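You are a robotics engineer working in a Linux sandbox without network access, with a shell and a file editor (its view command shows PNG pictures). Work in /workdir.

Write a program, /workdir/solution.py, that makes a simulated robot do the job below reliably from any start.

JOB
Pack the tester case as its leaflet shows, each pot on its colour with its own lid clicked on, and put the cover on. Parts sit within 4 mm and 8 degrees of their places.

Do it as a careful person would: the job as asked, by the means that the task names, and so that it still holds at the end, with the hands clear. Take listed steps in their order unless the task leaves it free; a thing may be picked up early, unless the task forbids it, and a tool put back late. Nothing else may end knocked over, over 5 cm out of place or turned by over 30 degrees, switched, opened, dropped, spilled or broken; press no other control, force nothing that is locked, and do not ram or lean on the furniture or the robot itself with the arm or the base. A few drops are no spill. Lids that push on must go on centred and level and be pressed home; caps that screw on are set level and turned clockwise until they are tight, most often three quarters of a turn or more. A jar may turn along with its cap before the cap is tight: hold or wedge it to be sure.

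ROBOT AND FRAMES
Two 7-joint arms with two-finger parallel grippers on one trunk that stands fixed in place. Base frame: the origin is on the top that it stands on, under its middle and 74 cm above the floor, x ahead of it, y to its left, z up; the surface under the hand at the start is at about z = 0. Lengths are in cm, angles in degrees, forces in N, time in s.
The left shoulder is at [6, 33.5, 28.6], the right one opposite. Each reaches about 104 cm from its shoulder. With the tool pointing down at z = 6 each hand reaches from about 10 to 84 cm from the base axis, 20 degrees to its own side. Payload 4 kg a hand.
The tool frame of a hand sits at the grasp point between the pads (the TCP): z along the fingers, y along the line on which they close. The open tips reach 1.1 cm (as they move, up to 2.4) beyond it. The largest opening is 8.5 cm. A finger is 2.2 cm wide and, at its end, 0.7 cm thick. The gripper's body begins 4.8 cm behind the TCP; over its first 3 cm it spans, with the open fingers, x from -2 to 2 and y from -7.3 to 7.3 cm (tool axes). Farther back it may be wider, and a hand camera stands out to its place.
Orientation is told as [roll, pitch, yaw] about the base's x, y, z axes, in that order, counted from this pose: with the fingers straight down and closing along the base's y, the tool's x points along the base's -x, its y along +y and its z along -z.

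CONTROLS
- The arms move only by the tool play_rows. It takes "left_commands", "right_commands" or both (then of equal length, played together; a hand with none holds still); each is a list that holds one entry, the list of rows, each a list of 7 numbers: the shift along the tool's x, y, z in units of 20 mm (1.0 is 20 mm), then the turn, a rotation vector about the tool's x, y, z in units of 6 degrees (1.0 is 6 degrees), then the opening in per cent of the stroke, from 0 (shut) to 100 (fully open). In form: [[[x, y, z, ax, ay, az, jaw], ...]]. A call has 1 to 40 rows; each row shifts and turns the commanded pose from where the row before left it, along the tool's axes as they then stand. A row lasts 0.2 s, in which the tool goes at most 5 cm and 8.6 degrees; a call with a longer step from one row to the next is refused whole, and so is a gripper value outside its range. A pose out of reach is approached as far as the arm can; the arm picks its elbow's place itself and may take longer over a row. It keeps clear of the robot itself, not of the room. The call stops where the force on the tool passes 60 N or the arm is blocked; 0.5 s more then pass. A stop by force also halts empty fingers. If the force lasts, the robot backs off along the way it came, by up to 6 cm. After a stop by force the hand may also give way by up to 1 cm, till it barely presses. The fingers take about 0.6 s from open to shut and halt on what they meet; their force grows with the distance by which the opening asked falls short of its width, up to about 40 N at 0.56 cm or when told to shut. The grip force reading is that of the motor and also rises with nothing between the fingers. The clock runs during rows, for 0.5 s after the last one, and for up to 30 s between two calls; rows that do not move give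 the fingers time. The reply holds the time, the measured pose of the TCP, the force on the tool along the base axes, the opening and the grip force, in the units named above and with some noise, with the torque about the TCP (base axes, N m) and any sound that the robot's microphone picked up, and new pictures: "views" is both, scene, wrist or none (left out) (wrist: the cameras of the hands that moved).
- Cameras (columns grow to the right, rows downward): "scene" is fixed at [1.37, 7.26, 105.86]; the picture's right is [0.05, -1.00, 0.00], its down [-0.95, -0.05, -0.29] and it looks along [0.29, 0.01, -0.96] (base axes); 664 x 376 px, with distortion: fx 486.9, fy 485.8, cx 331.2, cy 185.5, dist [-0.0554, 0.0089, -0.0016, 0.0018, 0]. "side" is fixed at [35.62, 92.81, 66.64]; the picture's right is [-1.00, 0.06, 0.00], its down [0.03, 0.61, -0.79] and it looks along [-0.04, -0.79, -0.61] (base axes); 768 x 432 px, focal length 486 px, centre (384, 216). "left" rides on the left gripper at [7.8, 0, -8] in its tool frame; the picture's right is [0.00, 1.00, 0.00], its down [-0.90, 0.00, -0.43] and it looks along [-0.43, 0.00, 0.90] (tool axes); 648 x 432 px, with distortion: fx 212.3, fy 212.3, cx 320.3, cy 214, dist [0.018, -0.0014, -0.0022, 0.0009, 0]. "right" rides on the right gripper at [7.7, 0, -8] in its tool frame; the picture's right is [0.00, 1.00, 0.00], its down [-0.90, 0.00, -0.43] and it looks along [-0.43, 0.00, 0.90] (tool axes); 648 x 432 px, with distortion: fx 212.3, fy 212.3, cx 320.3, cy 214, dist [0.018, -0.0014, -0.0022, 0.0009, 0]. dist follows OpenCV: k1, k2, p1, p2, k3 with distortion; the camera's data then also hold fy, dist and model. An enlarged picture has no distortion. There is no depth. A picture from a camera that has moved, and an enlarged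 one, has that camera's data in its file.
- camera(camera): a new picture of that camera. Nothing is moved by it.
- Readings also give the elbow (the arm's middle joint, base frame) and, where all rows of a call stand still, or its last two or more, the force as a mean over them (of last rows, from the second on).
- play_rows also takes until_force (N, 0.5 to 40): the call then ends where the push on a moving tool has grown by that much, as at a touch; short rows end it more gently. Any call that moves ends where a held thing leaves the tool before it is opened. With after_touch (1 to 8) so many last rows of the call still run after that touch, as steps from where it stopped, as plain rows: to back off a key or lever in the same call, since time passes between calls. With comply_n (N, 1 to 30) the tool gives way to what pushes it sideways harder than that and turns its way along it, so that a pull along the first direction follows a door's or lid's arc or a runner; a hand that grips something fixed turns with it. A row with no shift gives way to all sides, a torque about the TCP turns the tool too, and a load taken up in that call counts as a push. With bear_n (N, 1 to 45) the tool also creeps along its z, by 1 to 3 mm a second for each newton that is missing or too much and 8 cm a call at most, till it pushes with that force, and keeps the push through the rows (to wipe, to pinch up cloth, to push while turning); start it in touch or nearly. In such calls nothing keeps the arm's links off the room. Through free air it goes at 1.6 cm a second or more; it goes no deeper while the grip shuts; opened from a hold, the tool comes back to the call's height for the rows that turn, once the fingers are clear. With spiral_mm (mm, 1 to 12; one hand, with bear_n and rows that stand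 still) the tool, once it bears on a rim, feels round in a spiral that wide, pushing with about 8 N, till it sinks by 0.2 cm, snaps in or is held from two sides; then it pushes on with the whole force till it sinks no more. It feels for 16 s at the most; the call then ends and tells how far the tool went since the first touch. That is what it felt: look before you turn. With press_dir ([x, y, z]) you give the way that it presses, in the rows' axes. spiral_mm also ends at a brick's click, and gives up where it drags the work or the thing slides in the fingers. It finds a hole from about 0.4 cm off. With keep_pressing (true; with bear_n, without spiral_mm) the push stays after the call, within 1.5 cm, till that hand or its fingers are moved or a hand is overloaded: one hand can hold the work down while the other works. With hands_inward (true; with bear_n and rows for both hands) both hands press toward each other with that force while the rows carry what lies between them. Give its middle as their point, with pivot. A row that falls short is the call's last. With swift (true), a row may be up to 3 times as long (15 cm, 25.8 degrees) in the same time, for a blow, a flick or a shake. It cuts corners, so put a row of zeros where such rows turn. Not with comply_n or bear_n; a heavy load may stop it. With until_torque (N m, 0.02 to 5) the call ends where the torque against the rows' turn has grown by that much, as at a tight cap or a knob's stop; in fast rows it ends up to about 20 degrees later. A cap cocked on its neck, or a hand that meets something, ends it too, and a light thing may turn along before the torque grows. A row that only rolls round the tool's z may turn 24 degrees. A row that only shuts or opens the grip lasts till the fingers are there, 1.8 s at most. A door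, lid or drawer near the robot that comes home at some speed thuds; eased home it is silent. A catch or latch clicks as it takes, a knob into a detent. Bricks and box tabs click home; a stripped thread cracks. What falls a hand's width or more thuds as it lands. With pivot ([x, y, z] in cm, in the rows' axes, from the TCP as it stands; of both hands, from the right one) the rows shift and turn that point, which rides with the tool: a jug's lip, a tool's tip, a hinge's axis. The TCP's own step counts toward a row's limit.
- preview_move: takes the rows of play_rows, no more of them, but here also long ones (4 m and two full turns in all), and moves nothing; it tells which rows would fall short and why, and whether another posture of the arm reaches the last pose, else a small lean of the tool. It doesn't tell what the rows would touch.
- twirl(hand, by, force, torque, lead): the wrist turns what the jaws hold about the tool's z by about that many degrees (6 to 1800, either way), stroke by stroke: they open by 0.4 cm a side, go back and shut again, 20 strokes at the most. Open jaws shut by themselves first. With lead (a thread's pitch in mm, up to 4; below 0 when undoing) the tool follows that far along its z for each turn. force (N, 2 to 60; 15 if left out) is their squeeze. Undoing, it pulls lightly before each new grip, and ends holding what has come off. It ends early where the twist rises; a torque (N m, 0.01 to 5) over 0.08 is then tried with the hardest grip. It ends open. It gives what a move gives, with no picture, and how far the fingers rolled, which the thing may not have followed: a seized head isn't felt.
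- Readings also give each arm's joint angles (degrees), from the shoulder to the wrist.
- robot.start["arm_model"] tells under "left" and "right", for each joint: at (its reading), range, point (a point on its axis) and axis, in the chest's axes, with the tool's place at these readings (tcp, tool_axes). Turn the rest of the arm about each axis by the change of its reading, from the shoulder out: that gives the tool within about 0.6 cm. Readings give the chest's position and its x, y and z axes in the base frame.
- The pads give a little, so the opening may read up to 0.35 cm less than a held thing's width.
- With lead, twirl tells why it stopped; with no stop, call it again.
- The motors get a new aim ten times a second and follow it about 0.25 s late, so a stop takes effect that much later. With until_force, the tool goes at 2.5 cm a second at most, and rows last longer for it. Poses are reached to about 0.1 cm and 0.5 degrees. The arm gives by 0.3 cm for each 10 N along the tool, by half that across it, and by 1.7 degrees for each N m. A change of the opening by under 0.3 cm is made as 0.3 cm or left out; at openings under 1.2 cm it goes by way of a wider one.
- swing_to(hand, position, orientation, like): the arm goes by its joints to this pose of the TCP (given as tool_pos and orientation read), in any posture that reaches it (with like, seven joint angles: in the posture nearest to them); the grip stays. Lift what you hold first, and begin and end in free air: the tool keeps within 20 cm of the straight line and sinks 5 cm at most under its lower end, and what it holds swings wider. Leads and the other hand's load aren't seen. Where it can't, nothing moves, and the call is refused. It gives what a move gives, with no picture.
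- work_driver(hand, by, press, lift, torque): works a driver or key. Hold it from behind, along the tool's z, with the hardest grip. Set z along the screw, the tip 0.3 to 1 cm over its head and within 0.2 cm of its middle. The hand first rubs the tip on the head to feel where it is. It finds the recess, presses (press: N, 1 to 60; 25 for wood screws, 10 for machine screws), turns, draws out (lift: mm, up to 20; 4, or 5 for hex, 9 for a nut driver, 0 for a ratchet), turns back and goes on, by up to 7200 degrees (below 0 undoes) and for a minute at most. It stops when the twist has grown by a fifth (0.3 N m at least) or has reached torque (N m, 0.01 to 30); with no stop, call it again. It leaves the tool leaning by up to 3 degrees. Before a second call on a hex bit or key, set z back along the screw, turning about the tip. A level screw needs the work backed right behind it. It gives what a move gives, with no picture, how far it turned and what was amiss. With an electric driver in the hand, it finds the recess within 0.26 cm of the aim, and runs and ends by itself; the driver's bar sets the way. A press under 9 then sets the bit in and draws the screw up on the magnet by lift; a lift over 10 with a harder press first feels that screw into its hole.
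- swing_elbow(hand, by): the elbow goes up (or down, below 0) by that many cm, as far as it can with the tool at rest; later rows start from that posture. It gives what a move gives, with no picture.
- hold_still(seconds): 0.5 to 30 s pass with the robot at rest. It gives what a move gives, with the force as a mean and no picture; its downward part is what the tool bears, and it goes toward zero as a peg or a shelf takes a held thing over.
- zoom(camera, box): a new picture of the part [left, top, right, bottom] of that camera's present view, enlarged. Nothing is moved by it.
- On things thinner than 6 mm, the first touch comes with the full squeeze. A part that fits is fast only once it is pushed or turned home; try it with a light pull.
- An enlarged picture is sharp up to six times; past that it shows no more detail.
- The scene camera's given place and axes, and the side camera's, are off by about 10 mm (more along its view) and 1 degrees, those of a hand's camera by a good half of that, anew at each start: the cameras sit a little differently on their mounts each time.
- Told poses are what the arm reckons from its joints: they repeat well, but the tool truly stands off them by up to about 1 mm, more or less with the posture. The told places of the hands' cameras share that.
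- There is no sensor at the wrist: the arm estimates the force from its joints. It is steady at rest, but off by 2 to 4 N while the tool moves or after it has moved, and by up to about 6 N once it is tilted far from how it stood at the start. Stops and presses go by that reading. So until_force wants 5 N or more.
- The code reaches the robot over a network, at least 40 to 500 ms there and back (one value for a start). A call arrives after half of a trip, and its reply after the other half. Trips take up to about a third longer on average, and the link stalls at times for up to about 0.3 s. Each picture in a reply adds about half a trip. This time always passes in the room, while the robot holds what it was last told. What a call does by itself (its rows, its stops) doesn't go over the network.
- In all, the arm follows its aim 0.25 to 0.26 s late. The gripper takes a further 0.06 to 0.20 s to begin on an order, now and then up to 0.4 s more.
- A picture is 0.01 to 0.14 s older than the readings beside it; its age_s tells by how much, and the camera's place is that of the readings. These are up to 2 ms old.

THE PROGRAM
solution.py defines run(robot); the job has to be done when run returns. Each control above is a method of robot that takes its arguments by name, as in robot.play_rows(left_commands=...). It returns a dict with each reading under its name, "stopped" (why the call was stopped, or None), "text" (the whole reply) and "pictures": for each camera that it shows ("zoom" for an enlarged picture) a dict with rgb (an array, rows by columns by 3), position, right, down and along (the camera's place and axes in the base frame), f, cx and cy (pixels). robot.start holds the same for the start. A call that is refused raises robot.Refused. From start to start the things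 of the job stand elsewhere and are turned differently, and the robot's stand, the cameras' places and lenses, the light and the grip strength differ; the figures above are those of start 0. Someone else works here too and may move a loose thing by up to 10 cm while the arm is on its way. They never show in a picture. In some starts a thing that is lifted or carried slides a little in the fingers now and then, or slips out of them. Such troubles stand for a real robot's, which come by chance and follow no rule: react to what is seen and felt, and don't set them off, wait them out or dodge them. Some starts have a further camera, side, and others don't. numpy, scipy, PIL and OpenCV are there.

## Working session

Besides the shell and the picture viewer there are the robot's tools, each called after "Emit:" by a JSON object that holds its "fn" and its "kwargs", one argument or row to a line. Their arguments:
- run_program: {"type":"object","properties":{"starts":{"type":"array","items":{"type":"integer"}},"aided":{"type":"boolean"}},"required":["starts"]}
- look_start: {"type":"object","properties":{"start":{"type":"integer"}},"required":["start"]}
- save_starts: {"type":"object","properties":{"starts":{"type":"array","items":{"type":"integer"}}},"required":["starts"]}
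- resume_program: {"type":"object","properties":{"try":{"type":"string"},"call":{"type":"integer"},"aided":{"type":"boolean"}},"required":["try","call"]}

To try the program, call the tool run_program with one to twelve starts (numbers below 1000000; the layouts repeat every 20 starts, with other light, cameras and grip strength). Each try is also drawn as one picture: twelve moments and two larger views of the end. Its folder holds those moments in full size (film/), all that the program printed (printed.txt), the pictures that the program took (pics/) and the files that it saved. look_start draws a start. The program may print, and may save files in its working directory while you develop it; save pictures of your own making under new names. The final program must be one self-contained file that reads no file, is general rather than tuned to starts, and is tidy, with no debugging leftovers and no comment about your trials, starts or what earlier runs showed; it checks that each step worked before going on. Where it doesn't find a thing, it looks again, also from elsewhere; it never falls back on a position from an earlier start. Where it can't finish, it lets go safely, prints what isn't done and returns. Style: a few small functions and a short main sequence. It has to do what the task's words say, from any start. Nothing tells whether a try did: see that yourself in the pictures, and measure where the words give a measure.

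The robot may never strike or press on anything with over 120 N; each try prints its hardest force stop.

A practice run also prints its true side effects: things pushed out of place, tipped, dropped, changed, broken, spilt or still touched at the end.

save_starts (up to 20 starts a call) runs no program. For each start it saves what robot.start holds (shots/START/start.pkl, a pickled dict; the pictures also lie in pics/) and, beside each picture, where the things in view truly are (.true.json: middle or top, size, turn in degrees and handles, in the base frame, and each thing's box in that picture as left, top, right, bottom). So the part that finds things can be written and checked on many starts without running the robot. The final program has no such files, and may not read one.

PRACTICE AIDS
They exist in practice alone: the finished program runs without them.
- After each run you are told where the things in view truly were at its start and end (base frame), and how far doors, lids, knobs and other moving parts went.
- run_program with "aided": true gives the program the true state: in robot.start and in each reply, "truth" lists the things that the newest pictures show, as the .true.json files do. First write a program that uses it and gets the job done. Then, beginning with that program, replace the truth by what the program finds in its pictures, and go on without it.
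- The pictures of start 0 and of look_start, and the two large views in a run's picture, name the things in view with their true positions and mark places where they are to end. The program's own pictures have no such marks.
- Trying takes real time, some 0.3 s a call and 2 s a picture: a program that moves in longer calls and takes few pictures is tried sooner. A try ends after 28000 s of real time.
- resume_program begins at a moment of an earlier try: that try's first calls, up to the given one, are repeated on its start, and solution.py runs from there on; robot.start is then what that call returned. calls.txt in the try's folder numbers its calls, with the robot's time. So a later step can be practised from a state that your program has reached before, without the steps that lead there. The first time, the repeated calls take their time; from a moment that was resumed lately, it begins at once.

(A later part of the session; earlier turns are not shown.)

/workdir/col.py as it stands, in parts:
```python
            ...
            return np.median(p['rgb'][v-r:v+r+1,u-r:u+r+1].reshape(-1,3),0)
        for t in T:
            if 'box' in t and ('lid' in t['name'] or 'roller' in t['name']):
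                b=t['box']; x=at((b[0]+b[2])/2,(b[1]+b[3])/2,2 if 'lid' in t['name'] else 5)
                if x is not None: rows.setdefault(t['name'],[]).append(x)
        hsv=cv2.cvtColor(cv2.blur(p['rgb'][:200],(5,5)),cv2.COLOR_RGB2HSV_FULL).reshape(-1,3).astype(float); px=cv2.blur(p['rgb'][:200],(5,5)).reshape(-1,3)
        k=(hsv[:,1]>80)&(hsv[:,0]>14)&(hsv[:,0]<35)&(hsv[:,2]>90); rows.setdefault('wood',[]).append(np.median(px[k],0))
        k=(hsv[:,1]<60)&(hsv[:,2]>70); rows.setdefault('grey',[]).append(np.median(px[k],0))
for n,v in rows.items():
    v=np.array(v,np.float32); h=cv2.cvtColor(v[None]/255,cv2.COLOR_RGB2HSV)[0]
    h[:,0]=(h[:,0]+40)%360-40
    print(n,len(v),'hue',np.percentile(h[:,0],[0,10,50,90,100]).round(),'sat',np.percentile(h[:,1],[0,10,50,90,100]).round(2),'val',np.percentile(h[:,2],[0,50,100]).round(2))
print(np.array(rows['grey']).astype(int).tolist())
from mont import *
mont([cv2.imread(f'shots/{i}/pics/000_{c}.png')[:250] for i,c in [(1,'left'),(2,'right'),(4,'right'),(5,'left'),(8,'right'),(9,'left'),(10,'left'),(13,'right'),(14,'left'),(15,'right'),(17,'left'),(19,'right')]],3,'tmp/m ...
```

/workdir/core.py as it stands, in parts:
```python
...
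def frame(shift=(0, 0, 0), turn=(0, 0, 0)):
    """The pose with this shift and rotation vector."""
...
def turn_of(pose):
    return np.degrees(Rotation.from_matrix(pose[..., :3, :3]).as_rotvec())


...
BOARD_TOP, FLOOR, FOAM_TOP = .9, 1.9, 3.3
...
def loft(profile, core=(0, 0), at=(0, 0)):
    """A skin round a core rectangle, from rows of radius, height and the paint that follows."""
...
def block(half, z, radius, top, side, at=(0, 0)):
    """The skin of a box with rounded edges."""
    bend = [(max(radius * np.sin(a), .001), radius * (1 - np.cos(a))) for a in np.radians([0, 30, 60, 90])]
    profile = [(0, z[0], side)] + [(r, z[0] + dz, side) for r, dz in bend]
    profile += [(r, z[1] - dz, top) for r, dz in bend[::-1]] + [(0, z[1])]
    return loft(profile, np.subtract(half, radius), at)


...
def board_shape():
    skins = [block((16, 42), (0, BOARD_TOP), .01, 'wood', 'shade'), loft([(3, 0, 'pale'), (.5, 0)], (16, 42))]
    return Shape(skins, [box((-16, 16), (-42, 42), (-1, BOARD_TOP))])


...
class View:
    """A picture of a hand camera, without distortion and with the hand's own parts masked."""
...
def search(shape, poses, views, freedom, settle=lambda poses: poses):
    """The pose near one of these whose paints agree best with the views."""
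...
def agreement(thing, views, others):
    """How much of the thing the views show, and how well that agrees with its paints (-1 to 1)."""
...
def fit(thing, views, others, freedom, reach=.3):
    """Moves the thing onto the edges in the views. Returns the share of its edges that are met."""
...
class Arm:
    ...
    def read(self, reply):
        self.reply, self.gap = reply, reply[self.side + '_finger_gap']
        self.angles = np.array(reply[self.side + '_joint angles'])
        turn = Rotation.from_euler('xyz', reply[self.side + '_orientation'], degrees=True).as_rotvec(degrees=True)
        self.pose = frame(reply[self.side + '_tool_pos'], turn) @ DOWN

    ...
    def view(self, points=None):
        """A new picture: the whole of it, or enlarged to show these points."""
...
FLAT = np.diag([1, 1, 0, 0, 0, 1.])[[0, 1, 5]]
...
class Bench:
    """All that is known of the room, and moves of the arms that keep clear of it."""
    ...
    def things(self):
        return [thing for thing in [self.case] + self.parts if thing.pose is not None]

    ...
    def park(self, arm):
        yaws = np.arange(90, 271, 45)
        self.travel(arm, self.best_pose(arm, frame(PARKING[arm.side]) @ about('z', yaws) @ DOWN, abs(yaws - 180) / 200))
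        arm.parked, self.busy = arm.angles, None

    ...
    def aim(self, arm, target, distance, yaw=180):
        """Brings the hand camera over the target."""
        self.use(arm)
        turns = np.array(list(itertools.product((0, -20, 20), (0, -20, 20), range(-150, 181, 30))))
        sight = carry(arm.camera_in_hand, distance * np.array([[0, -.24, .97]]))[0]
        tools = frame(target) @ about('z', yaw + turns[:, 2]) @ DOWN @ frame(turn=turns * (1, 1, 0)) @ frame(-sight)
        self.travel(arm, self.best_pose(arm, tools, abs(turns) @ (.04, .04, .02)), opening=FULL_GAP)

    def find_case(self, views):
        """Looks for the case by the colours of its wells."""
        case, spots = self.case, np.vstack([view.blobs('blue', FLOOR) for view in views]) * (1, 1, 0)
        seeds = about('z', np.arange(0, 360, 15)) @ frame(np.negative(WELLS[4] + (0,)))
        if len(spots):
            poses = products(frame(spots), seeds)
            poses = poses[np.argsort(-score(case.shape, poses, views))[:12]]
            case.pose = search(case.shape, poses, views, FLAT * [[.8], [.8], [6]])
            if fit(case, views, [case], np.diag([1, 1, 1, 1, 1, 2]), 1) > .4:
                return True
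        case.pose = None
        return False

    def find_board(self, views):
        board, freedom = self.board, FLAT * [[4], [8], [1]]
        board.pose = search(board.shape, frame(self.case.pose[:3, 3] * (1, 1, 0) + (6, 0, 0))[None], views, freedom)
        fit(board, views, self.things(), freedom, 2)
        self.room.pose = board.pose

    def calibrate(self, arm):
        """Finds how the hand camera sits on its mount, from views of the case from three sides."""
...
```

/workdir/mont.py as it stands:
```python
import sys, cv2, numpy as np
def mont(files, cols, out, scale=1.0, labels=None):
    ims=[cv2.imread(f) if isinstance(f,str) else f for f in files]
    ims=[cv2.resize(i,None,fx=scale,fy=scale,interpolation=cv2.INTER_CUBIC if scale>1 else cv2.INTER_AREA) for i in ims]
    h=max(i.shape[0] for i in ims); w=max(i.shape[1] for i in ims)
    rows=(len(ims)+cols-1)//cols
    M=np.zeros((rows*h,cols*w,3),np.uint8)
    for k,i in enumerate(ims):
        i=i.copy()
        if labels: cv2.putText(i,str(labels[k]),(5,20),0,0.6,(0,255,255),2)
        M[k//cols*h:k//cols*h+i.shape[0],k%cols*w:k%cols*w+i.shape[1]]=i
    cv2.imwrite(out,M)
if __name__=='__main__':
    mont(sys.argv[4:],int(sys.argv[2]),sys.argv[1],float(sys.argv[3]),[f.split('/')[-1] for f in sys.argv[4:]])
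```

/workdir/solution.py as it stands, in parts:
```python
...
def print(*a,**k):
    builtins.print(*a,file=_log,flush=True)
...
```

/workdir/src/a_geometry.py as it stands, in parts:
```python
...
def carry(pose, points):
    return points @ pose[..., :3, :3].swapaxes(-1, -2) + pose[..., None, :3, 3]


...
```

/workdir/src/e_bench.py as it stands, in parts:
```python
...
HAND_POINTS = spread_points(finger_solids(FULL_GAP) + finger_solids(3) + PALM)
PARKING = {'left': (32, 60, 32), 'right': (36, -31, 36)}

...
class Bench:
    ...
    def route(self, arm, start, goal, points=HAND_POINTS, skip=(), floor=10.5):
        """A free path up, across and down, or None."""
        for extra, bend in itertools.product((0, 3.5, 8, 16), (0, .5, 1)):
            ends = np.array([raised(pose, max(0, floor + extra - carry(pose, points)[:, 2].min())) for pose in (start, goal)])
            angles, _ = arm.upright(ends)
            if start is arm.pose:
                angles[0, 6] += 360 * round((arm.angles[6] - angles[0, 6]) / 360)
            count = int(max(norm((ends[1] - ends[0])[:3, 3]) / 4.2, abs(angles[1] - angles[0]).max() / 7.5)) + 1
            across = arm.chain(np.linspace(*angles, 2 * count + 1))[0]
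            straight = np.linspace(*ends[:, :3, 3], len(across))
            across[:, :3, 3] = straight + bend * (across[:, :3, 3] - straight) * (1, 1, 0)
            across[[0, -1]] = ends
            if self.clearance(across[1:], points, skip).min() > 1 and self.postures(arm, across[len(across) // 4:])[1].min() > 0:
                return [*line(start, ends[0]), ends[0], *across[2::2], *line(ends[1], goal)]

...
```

```bash
cd /workdir; df -h . | tail -1
cd src; python - <<'E'
s=open('b_models.py').read()
s=s.replace('''    skins = [block((16, 42), (0, BOARD_TOP), .01, 'wood', 'shade'), loft([(3, 0, 'pale'), (.5, 0)], (16, 42))]
''','''    skins = [block((16, 42), (0, BOARD_TOP), .01, 'top', 'shade'), loft([(4, 0, 'pale'), (.5, 0)], (16, 42)),
             loft([(3, BOARD_TOP, 'wood'), (.01, BOARD_TOP)], (13, 39))]
''')
open('b_models.py','w').write(s)
s=open('e_bench.py').read()
s=s.replace('''            if fit(case, views, [case], np.diag([1, 1, 1, 1, 1, 2]), 1) > .4:
''','''            if fit(case, views, [case], np.diag([1, 1, 1, 1, 1, 2]), 1) > .4 and agreement(case, views, [])[1] > .5:
''')
s=s.replace('''        board, freedom = self.board, FLAT * [[4], [8], [1]]
        board.pose = search(board.shape, frame(self.case.pose[:3, 3] * (1, 1, 0) + (6, 0, 0))[None], views, freedom)
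        fit(board, views, self.things(), freedom, 2)
''','''        board, freedom = self.board, FLAT * [[3], [3], [1]]
        board.pose = search(board.shape, board.pose[None], views, freedom)
        fit(board, views, self.things(), freedom, 1.5)
''')
open('e_bench.py','w').write(s)
E
cat > dev.py <<'E'


# ================================================================ development only
import pickle, time, traceback
np.set_printoptions(precision=2, suppress=True, linewidth=220)
_log = open('log.txt', 'w')
def log(*a): print(*a, file=_log, flush=True)
def P6(p): return None if p is None else np.r_[p[:3, 3], turn_of(p)]
class Spy:
    def __init__(s, robot):
        s.robot, s.start, s.Refused, s.n, s.truth, s.t = robot, robot.start, robot.Refused, 0, {}, 0
    def __getattr__(s, name):
        def call(**k):
            r = getattr(s.robot, name)(**k); s.n += 1; s.t = r.get('time_s', s.t)
            s.last = r
            h = k.get('hand') or k.get('camera') or ('left' if 'left_commands' in k else 'right')
            rows = k.get(h + '_commands', [[]])[0]
            if name in ('play_rows', 'swing_to'):
                log(f'  [{s.n}] {s.t:.1f} {name[:5]} {h[0]} n={len(rows)}', {a: b for a, b in k.items() if a in ('until_force', 'bear_n')} or '',
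                    r[h + '_tool_pos'], r[h + '_orientation'], 'q', np.round(r[h + '_joint angles']).astype(int).tolist(), 'F', r[h + '_wrist_force'], 'gap', r[h + '_finger_gap'],
                    r['stopped'] or '', r.get('heard') or '', np.round(k['like']) if 'like' in k else '')
            elif name == 'preview_move': log(f'  [{s.n}] preview', r['text'][:200])
            return r
        return call
_init = View.__init__
_count = itertools.count()
TAG = ['start']
SPY = [None]
def _view(self, picture, arm):
    _init(self, picture, arm)
    self.number = next(_count)
    rec = dict(picture, rgb=cv2.imencode('.jpg', picture['rgb'], [1, 97, cv2.IMWRITE_JPEG_SAMPLING_FACTOR, cv2.IMWRITE_JPEG_SAMPLING_FACTOR_444])[1], side=arm.side, pose=arm.pose, gap=arm.gap, mount=arm.mount, gains=arm.gains, tag=TAG[0],
               truth=getattr(SPY[0], 'last', {}).get('truth') if 'last' in SPY[0].__dict__ else None, call=SPY[0].n)
    pickle.dump(rec, open(f'view{self.number:03d}.pkl', 'wb'))
    log(f'  view {self.number} {TAG[0]} f={self.f:.0f}')
View.__init__ = _view
E
cat > x_collect.py <<'E'


def run(robot):
    robot = SPY[0] = Spy(robot)
    B = Bench(robot); L, R = B.arms
    try:
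        TAG[0] = 'first'
        B.aim(L, (30, 12, 0), 44)
        v = L.view()
        log('case', B.find_case([v]), P6(B.case.pose))
        B.board.pose = B.room.pose = frame(B.case.pose[:3, 3] * (1, 1, 0) + (6.5, 0, 0))
        B.park(R); B.busy = L
        views = []
        for arm, stations in ((L, [(-2, 0), (-2, 27), (-27, 2)]), (R, [(-2, -27), (-28, None)])):
            TAG[0] = 'cal'
            m = B.calibrate(arm); log('cal', arm.side, P6(arm.mount), P6(B.case.pose), abs(m).mean(), abs(m).max())
            print('cal', arm.side, P6(arm.mount), P6(B.case.pose)[[0, 1, 5]], abs(m).mean().round(2), abs(m).max().round(2))
            for dx, dy in stations:
                TAG[0] = 'survey'
                t = B.board.pose[:3, 3] + (dx, dy or 0, 0)
                if dy is None: t[1] = -17
                B.aim(arm, t, 35); views.append(arm.view())
        B.find_board(views); print('board', P6(B.board.pose)[[0, 1, 5]], robot.t)
        pickle.dump(dict(case=B.case.pose, board=B.board.pose), open('scene.pkl', 'wb'))
    except Exception:
        log(traceback.format_exc()); print(traceback.format_exc()[-300:])
E
cd ..; cat > build.sh <<'E'
#!/bin/bash
cd /workdir; cat src/[a-w]_*.py > core.py; cat core.py src/dev.py "$@" > solution.py; python -m py_compile solution.py
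E
chmod +x build.sh; ./build.sh src/x_collect.py
```

```text
/dev/vda        252G  1.7G   80G   3% /
```

Emit:
{"fn": "run_program", "kwargs": {
  "starts": [0,5],
  "aided": true
}}

```text
start 0: the program ran to its end; ended at 86 s after 28 calls; force stops 0; side effects: none; picture: runs/008_start0/film.png
truly, at the start (base frame, cm): red tester middle [32.7, -11.7, 2.9], turned -72.0 degrees; orange tester middle [10.4, 15.1, 2.0], turned -40.0 degrees; yellow tester middle [13.6, -23.1, 2.0], turned -15.0 degrees; green tester middle [9.1, 2.3, 2.0], turned 30.0 degrees; blue tester middle [35.6, -1.6, 2.9], turned 72.0 degrees; purple tester middle [14.5, -13.7, 2.0], turned -28.0 degrees; mini roller middle [51.5, 10.0, 3.4], turned 137.0 degrees; mini brush middle [45.7, 26.8, 1.5], turned -88.0 degrees; mini roller middle [45.0, 1.9, 3.4], turned -4.0 degrees; mini brush middle [50.7, 26.8, 1.5], turned -93.0 degrees; swatch book middle [45.0, 46.1, 1.6], turned -36.0 degrees; case cover middle [27.5, 45.0, 5.0], turned 92.0 degrees; red lid middle [33.3, -22.0, 1.5], turned -25.0 degrees; orange lid middle [42.5, -25.4, 1.5], turned -161.0 degrees; yellow lid middle [43.1, -4.3, 1.5], turned -92.0 degrees; green lid middle [44.5, -10.6, 1.5], turned 51.0 degrees
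truly, at the end (base frame, cm): red tester middle [32.7, -11.7, 2.9], turned -72.0 degrees; orange tester middle [10.4, 15.1, 2.0], turned -40.0 degrees; yellow tester middle [13.6, -23.1, 2.0], turned -15.0 degrees; green tester middle [9.1, 2.3, 2.0], turned 30.0 degrees; blue tester middle [35.6, -1.6, 2.9], turned 72.0 degrees; purple tester middle [14.5, -13.7, 2.0], turned -28.0 degrees; mini roller middle [51.5, 10.0, 3.4], turned 137.0 degrees; mini brush middle [45.7, 26.8, 1.5], turned -88.0 degrees; mini roller middle [45.0, 1.9, 3.4], turned -4.0 degrees; mini brush middle [50.7, 26.8, 1.5], turned -93.0 degrees; swatch book middle [45.0, 46.1, 1.6], turned -36.0 degrees; case cover middle [27.5, 45.0, 5.0], turned 92.0 degrees; red lid middle [33.3, -22.0, 1.5], turned -25.0 degrees; orange lid middle [42.5, -25.4, 1.5], turned -161.0 degrees; yellow lid middle [43.1, -4.3, 1.5], turned -92.0 degrees; green lid middle [44.5, -10.6, 1.5], turned 51.0 degrees
cal left [ 0.38  0.61  0.15 -0.68  0.18  0.87] [31.72 15.32 -0.35] 0.38 1.15
cal right [ 0.03  0.06  0.72 -0.87 -0.12  0.04] [31.75 15.37 -0.44] 0.18 0.5
board [36.85 15.58 -0.43] 84.9

start 5: the program ran to its end; ended at 7 s after 2 calls; force stops 0; side effects: none; picture: runs/008_start5/film.png
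truly, at the start (base frame, cm): red tester middle [31.4, -17.2, 2.9], turned 32.0 degrees; orange tester middle [15.4, 10.8, 2.0], turned 0.0 degrees; yellow tester middle [31.3, -24.6, 2.9], turned 77.0 degrees; green tester middle [14.4, -14.5, 2.0], turned -27.0 degrees; blue tester middle [31.8, -4.1, 2.9], turned 94.0 degrees; purple tester middle [14.9, 3.1, 2.0], turned -129.0 degrees; mini roller middle [46.4, 16.8, 3.4], turned -136.0 degrees; mini brush middle [45.7, 26.8, 1.5], turned -88.0 degrees; mini roller middle [45.2, 2.8, 3.4], turned -90.0 degrees; mini brush middle [52.2, 4.0, 1.5], turned 83.0 degrees; swatch book middle [47.2, 54.0, 1.6], turned 86.0 degrees; case cover middle [28.2, 48.4, 5.0], turned -19.0 degrees; red lid middle [39.5, -28.1, 1.2], turned 163.0 degrees; orange lid middle [46.8, -25.2, 1.5], turned 15.0 degrees; yellow lid middle [50.9, -5.2, 1.5], turned 60.0 degrees; green lid middle [38.4, -21.0, 1.5], turned 143.0 degrees
truly, at the end (base frame, cm): red tester middle [31.4, -17.2, 2.9], turned 32.0 degrees; orange tester middle [15.4, 10.8, 2.0], turned 0.0 degrees; yellow tester middle [31.3, -24.6, 2.9], turned 77.0 degrees; green tester middle [14.4, -14.5, 2.0], turned -27.0 degrees; blue tester middle [31.8, -4.1, 2.9], turned 94.0 degrees; purple tester middle [14.9, 3.1, 2.0], turned -129.0 degrees; mini roller middle [46.4, 16.8, 3.4], turned -136.0 degrees; mini brush middle [45.7, 26.8, 1.5], turned -88.0 degrees; mini roller middle [45.2, 2.8, 3.4], turned -90.0 degrees; mini brush middle [52.2, 4.0, 1.5], turned 83.0 degrees; swatch book middle [47.2, 54.0, 1.6], turned 86.0 degrees; case cover middle [28.2, 48.4, 5.0], turned -19.0 degrees; red lid middle [39.5, -28.1, 1.2], turned 163.0 degrees; orange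 lid middle [46.8, -25.2, 1.5], turned 15.0 degrees; yellow lid middle [50.9, -5.2, 1.5], turned 60.0 degrees; green lid middle [38.4, -21.0, 1.5], turned 143.0 degrees
side]) @ about('z', yaws) @ DOWN, abs(yaws - 180) / 200))
    ~~~~~~~~~~~^^^^^^^^^^^^^^^^^^^^^^^^^^^^^^^^^^^^^^^^^^^^^^^^^^^^^^^^^^^^^^^^^^^^^^^^^^^^^^^^^^^^^^^^^^^^^^^^^^^^^
  File "solution.py", line 597, in travel
    raise Trouble('there is no free way')
<run_path>.Trouble: there is no free way
```

```bash
cd /workdir; cat runs/008_start0/log.txt | cut -c1-250; cat runs/008_start5/log.txt | head; ls runs/008_start0 runs/008_start0/pics; python mont.py tmp/m.png 3 1 $(ls runs/008_start0/pics/*.png)
```

```text
  view 0 start f=212
  view 1 start f=212
  [1] 7.2 play_ l n=30  [31.02, 12.06, 35.19] [0.0, 0.0, 179.9] q [25, 3, -16, 96, 1, 82, -40] F [-0.2, -0.5, -0.3] gap 8.51   
  view 2 first f=212
case True [32.78 16.    0.23  0.52 -0.88  0.38]
  [3] 14.4 play_ r n=26  [35.96, -31.04, 35.97] [-0.2, -0.1, -179.8] q [-20, -1, -22, 98, -1, 83, -2] F [0.4, -2.2, -2.7] gap 8.51   
  [4] 18.1 play_ l n=13  [32.05, 14.36, 24.89] [0.0, 0.2, -112.3] q [26, 6, -11, 112, 2, 62, -105] F [-2.2, 0.5, 0.1] gap 8.51   
  view 3 cal f=322
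  [6] 23.7 play_ l n=18  [31.3, 17.03, 24.95] [0.0, 0.0, 147.6] q [17, 4, -16, 115, 1, 62, -1] F [-1.0, 1.6, -0.8] gap 8.51   
  view 4 cal f=302
  [8] 29.3 play_ l n=18  [34.06, 17.31, 24.91] [-0.2, 0.1, 47.4] q [9, 7, -22, 111, 3, 62, 100] F [-2.1, -0.3, 0.6] gap 8.51   
  view 5 cal f=294
cal left [ 0.38  0.61  0.15 -0.68  0.18  0.87] [31.72 15.32  0.    0.    0.   -0.35] 0.38212597116841407 1.145419262313709
  [10] 35.6 play_ l n=22  [36.51, 16.01, 26.36] [-0.1, -0.2, -179.9] q [22, 9, -8, 105, 1, 66, -31] F [-2.0, 0.2, -1.7] gap 8.51   
  view 6 survey f=212
  [12] 39.7 play_ l n=11  [36.4, 43.07, 26.25] [0.1, -0.1, 180.0] q [-8, 5, 12, 110, -1, 65, 20] F [-1.5, -0.5, 0.7] gap 8.51   
  view 7 survey f=212
  [14] 44.1 play_ l n=12  [20.5, 18.11, 24.93] [0.0, -19.6, 179.9] q [18, 4, -13, 118, -10, 76, -28] F [-1.1, 0.0, 0.6] gap 8.51   
  view 8 survey f=212
  [16] 48.9 play_ l n=15  [31.98, 59.97, 31.96] [0.2, -0.3, 179.8] q [-22, 10, 29, 94, -5, 78, 52] F [-1.4, -1.1, -0.1] gap 8.51   
  [17] 53.7 play_ r n=18  [30.54, 16.41, 24.53] [0.0, 0.3, 141.8] q [47, 40, -33, 67, 21, 79, -116] F [1.2, -1.9, -1.7] gap 8.51   
  view 9 cal f=297
  [19] 59.3 play_ r n=18  [30.95, 13.79, 24.69] [-0.3, -0.1, -118.0] q [34, 44, -57, 71, 36, 83, -26] F [0.7, -1.8, -2.3] gap 8.51   
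  view 10 cal f=308
  [21] 65.0 play_ r n=18  [33.31, 14.77, 24.67] [0.1, 0.0, -18.0] q [31, 55, -76, 66, 53, 93, 68] F [-0.7, -2.6, -1.6] gap 8.51   
  view 11 cal f=334
cal right [ 0.03  0.06  0.72 -0.87 -0.12  0.04] [31.75 15.37  0.    0.    0.   -0.44] 0.18478265393368112 0.5022112064190196
  [23] 74.5 play_ r n=37  [36.29, -8.31, 26.03] [0.2, 0.3, -162.8] q [-1, 23, -56, 98, 20, 70, -43] F [2.1, -1.8, -1.1] gap 8.51   
  [24] 79.0 swing r n=0  [36.26, -8.29, 25.98] [0.5, 0.4, -162.7] q [53, 14, 17, 100, -4, 66, -18] F [-0.1, -1.6, -2.4] gap 8.51   [ 55.  14.  20. 100.  -5.  67. -17.]
  [25] 81.2 play_ r n=6  [36.66, -11.07, 26.3] [-0.3, -0.2, -179.9] q [52, 12, 20, 102, -5, 67, -30] F [1.6, -1.0, -2.9] gap 8.51   
  view 12 survey f=212
  [27] 84.9 play_ r n=9  [19.63, -16.92, 24.89] [0.0, -20.0, 179.6] q [50, 3, 17, 119, -12, 76, -28] F [2.1, -2.3, -3.5] gap 8.51   
  view 13 survey f=212
  view 0 start f=212
  view 1 start f=212
  [1] 6.9 play_ l n=30  [31.04, 11.97, 35.17] [0.1, -0.2, 179.9] q [20, 3, -20, 96, 1, 82, -41] F [1.3, 0.4, 1.3] gap 8.53   
  view 2 first f=212
case True [31.23 15.58 -0.2   0.13 -1.23  0.53]
Traceback (most recent call last):
  File "solution.py", line 728, in run
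    B.park(R); B.busy = L
    ~~~~~~^^^
  File "solution.py", line 622, in park
runs/008_start0:
calls.txt
film
film.png
log.txt
pics
printed.txt
scene.pkl
solution.py
view000.pkl
view001.pkl
view002.pkl
view003.pkl
view004.pkl
view005.pkl
view006.pkl
view007.pkl
view008.pkl
view009.pkl
view010.pkl
view011.pkl
view012.pkl
view013.pkl

runs/008_start0/pics:
000_left.json
000_left.png
000_right.json
000_right.png
000_scene.json
000_scene.png
000_side.json
000_side.png
003_left.json
003_left.png
007_zoom.json
007_zoom.png
010_zoom.json
010_zoom.png
013_zoom.json
013_zoom.png
016_left.json
016_left.png
018_left.json
018_left.png
021_left.json
021_left.png
025_zoom.json
025_zoom.png
028_zoom.json
028_zoom.png
031_zoom.json
031_zoom.png
037_right.json
037_right.png
039_right.json
039_right.png
```

View /workdir/tmp/m.png

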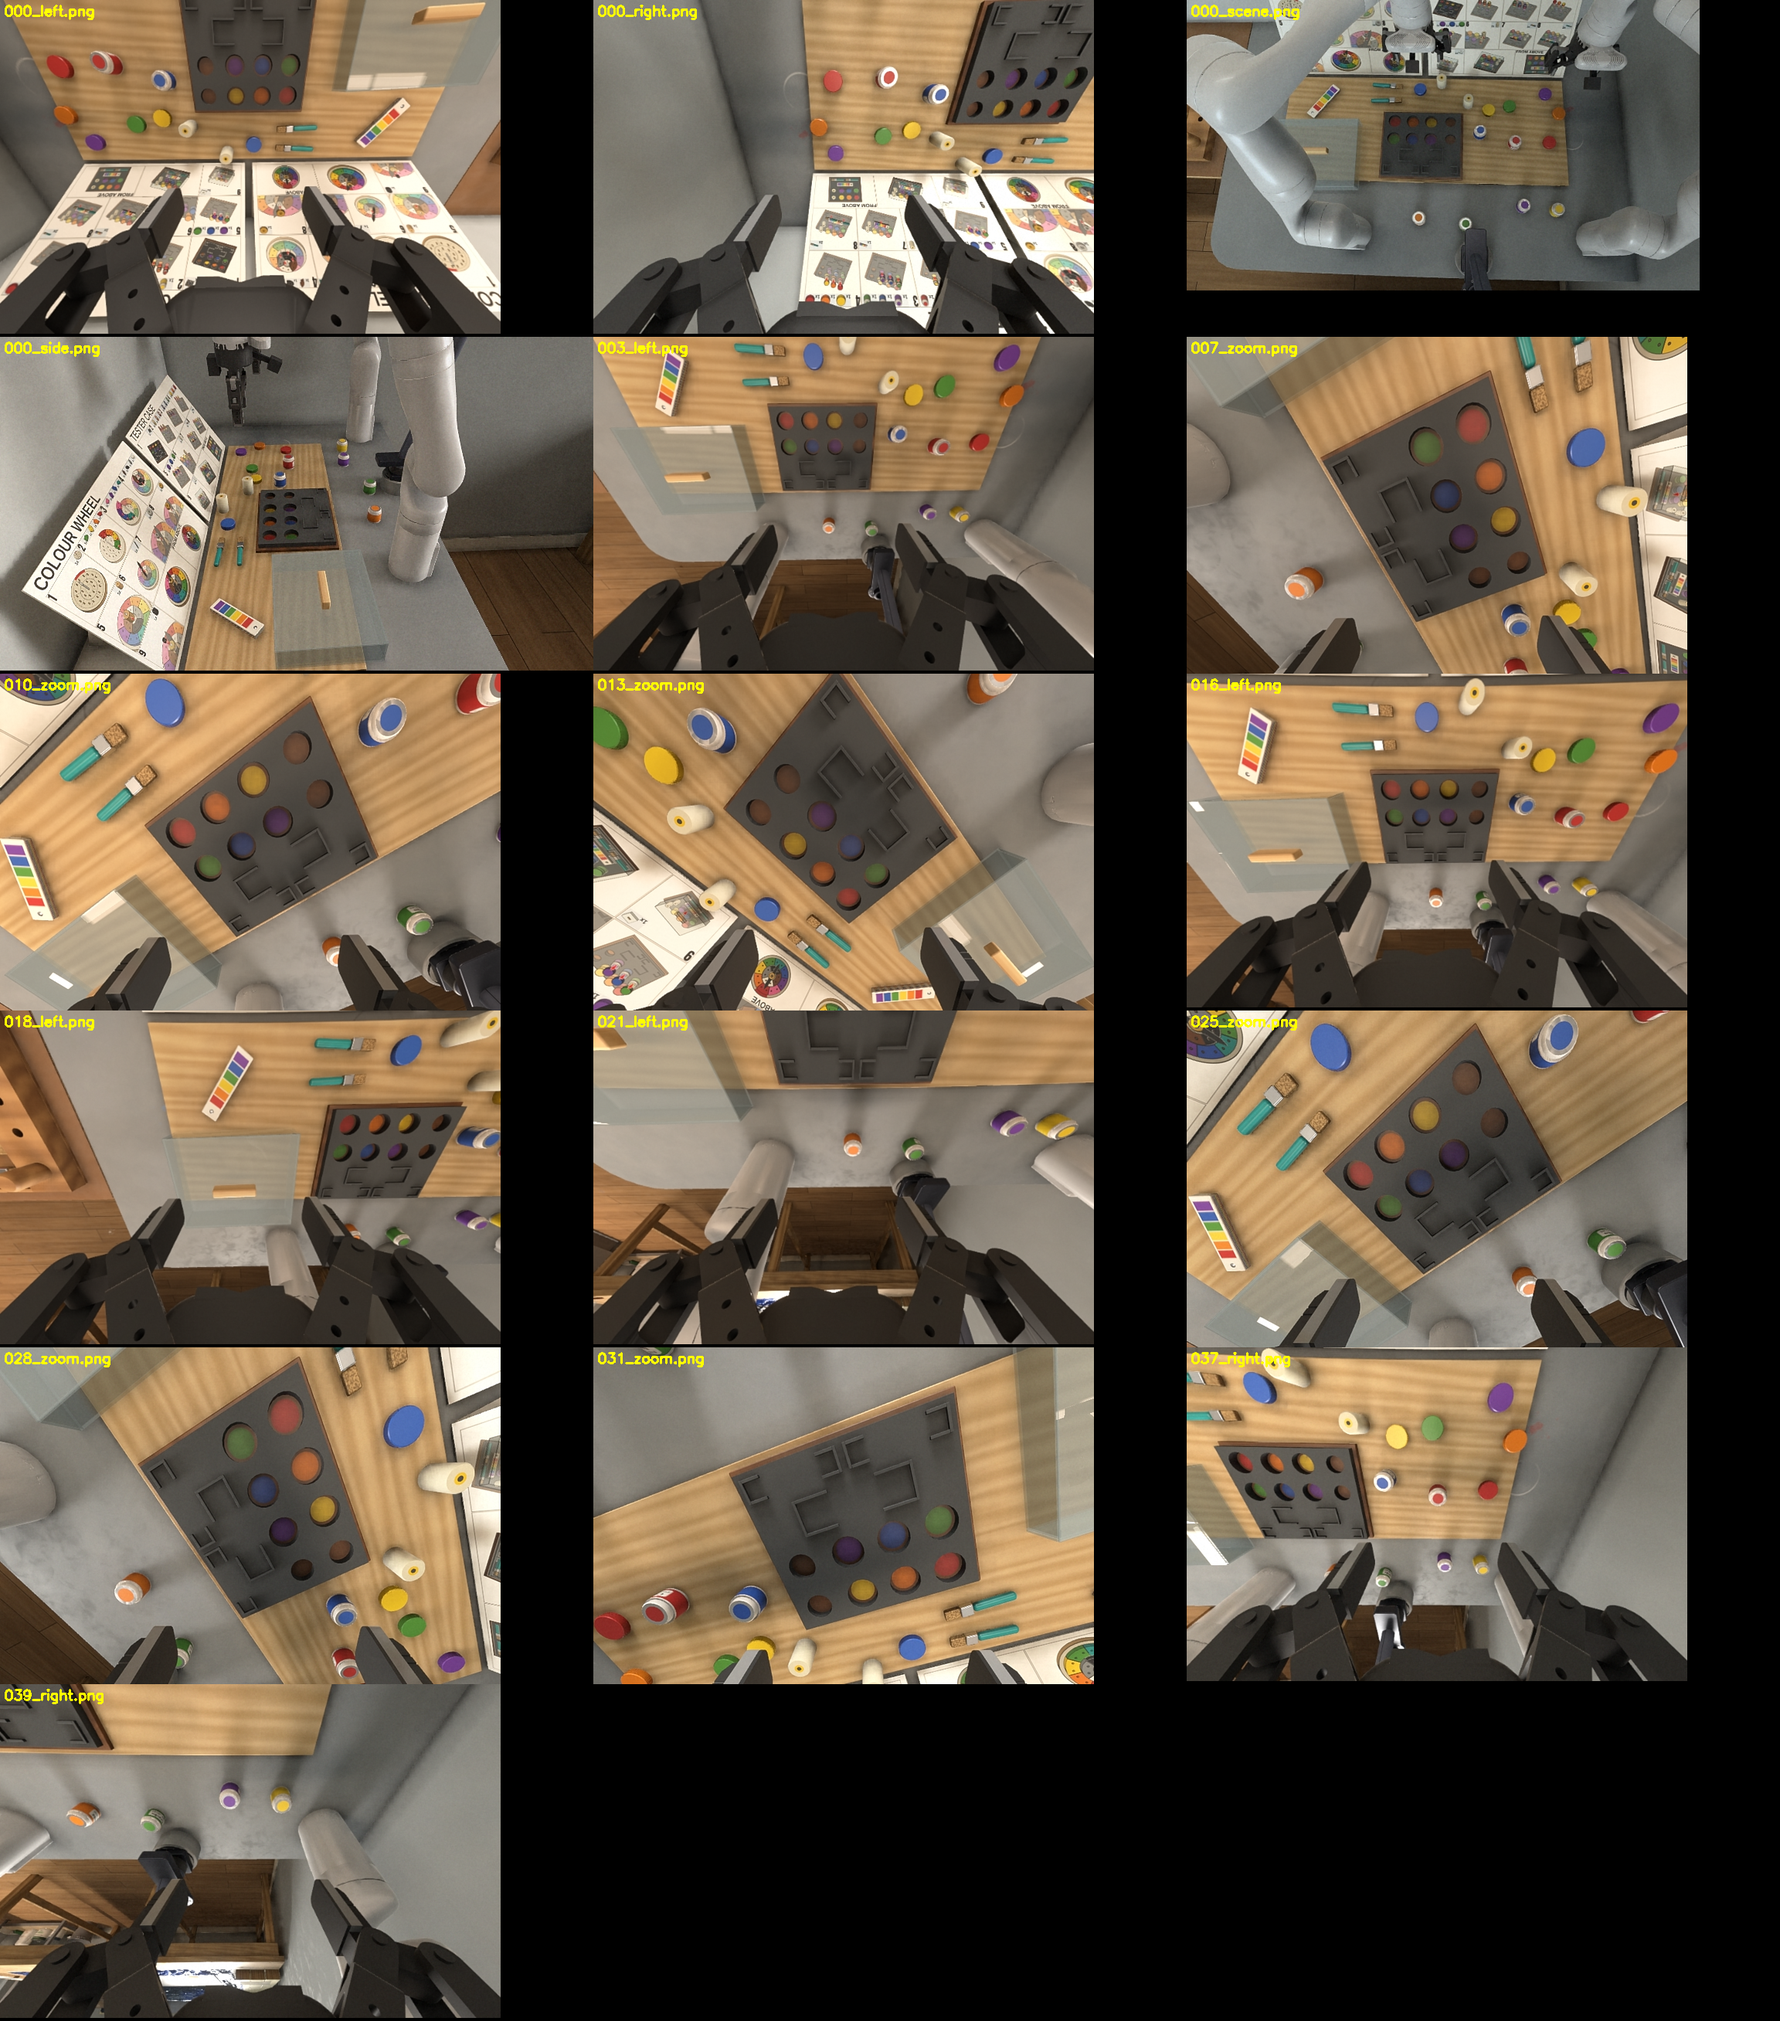

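```bash
cd /workdir/src; python - <<'E'
s=open('e_bench.py').read()
s=s.replace('''            straight = np.linspace(*ends[:, :3, 3], len(across))
            across[:, :3, 3] = straight + bend * (across[:, :3, 3] - straight) * (1, 1, 0)
''','''            straight, bulge = np.linspace(*ends[:, :3, 3], len(across)), np.sin(np.linspace(0, np.pi, len(across)))
            across[:, :3, 3] = straight + bend * np.outer(bulge, (1, 1, 0)) * (OPEN_SPACE - straight)
''').replace('(0, .5, 1)):\n            ends','(0, .3, .7)):\n            ends').replace('''PARKING =''','''OPEN_SPACE = np.array([32, 0, 0])
PARKING =''').replace("'right': (36, -31, 36)","'right': (34, -29, 38)")
open('e_bench.py','w').write(s)
s=open('x_collect.py').read()
s=s.replace('''        views = []
''','''        views = []; T = list(robot.start['truth']) + list(robot.last['truth'])
''').replace('''views.append(arm.view())
''','''views.append(arm.view()); T += robot.last['truth']
''')
s=s.replace('''    except Exception:''','''        U = []
        for t in T:
            if not any(u['name'] == t['name'] and norm(np.subtract(u['centre'], t['centre'])) < 1 for u in U): U.append(t)
        rng = np.random.default_rng(int(abs(U[0]['centre'][0] * 100)))
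        pick = [t for t in U if t['tilt'] > 5 or t['centre'][0] < 9]
        for kind in ('tester', 'lid', 'lid', 'roller', 'brush', 'swatch', 'cover'):
            c = [t for t in U if kind in t['name'] and t not in pick]
            if c: pick.append(c[rng.integers(len(c))])
        for t in sorted(pick, key=lambda t: t['centre'][1]):
            c = np.array(t['centre']); arm = R if c[1] < 0 else L
            TAG[0] = ('close', t['name'], t['centre'])
            try:
                B.aim(arm, c, 24 if 'cover' in t['name'] else 21, 180 + np.degrees(np.arctan2(*(c - arm.places[0])[1::-1])) + rng.uniform(-80, 80))
            except Trouble as e:
                print(t['name'], c, e); continue
            r = max(t['size']) / 2 + 2
            arm.view(carry(frame(c), box((-r, r), (-r, r), (0,))))
    except Exception:''')
open('x_collect.py','w').write(s)
E
cd ..; ./build.sh src/x_collect.py
```

```text
(no output)
```

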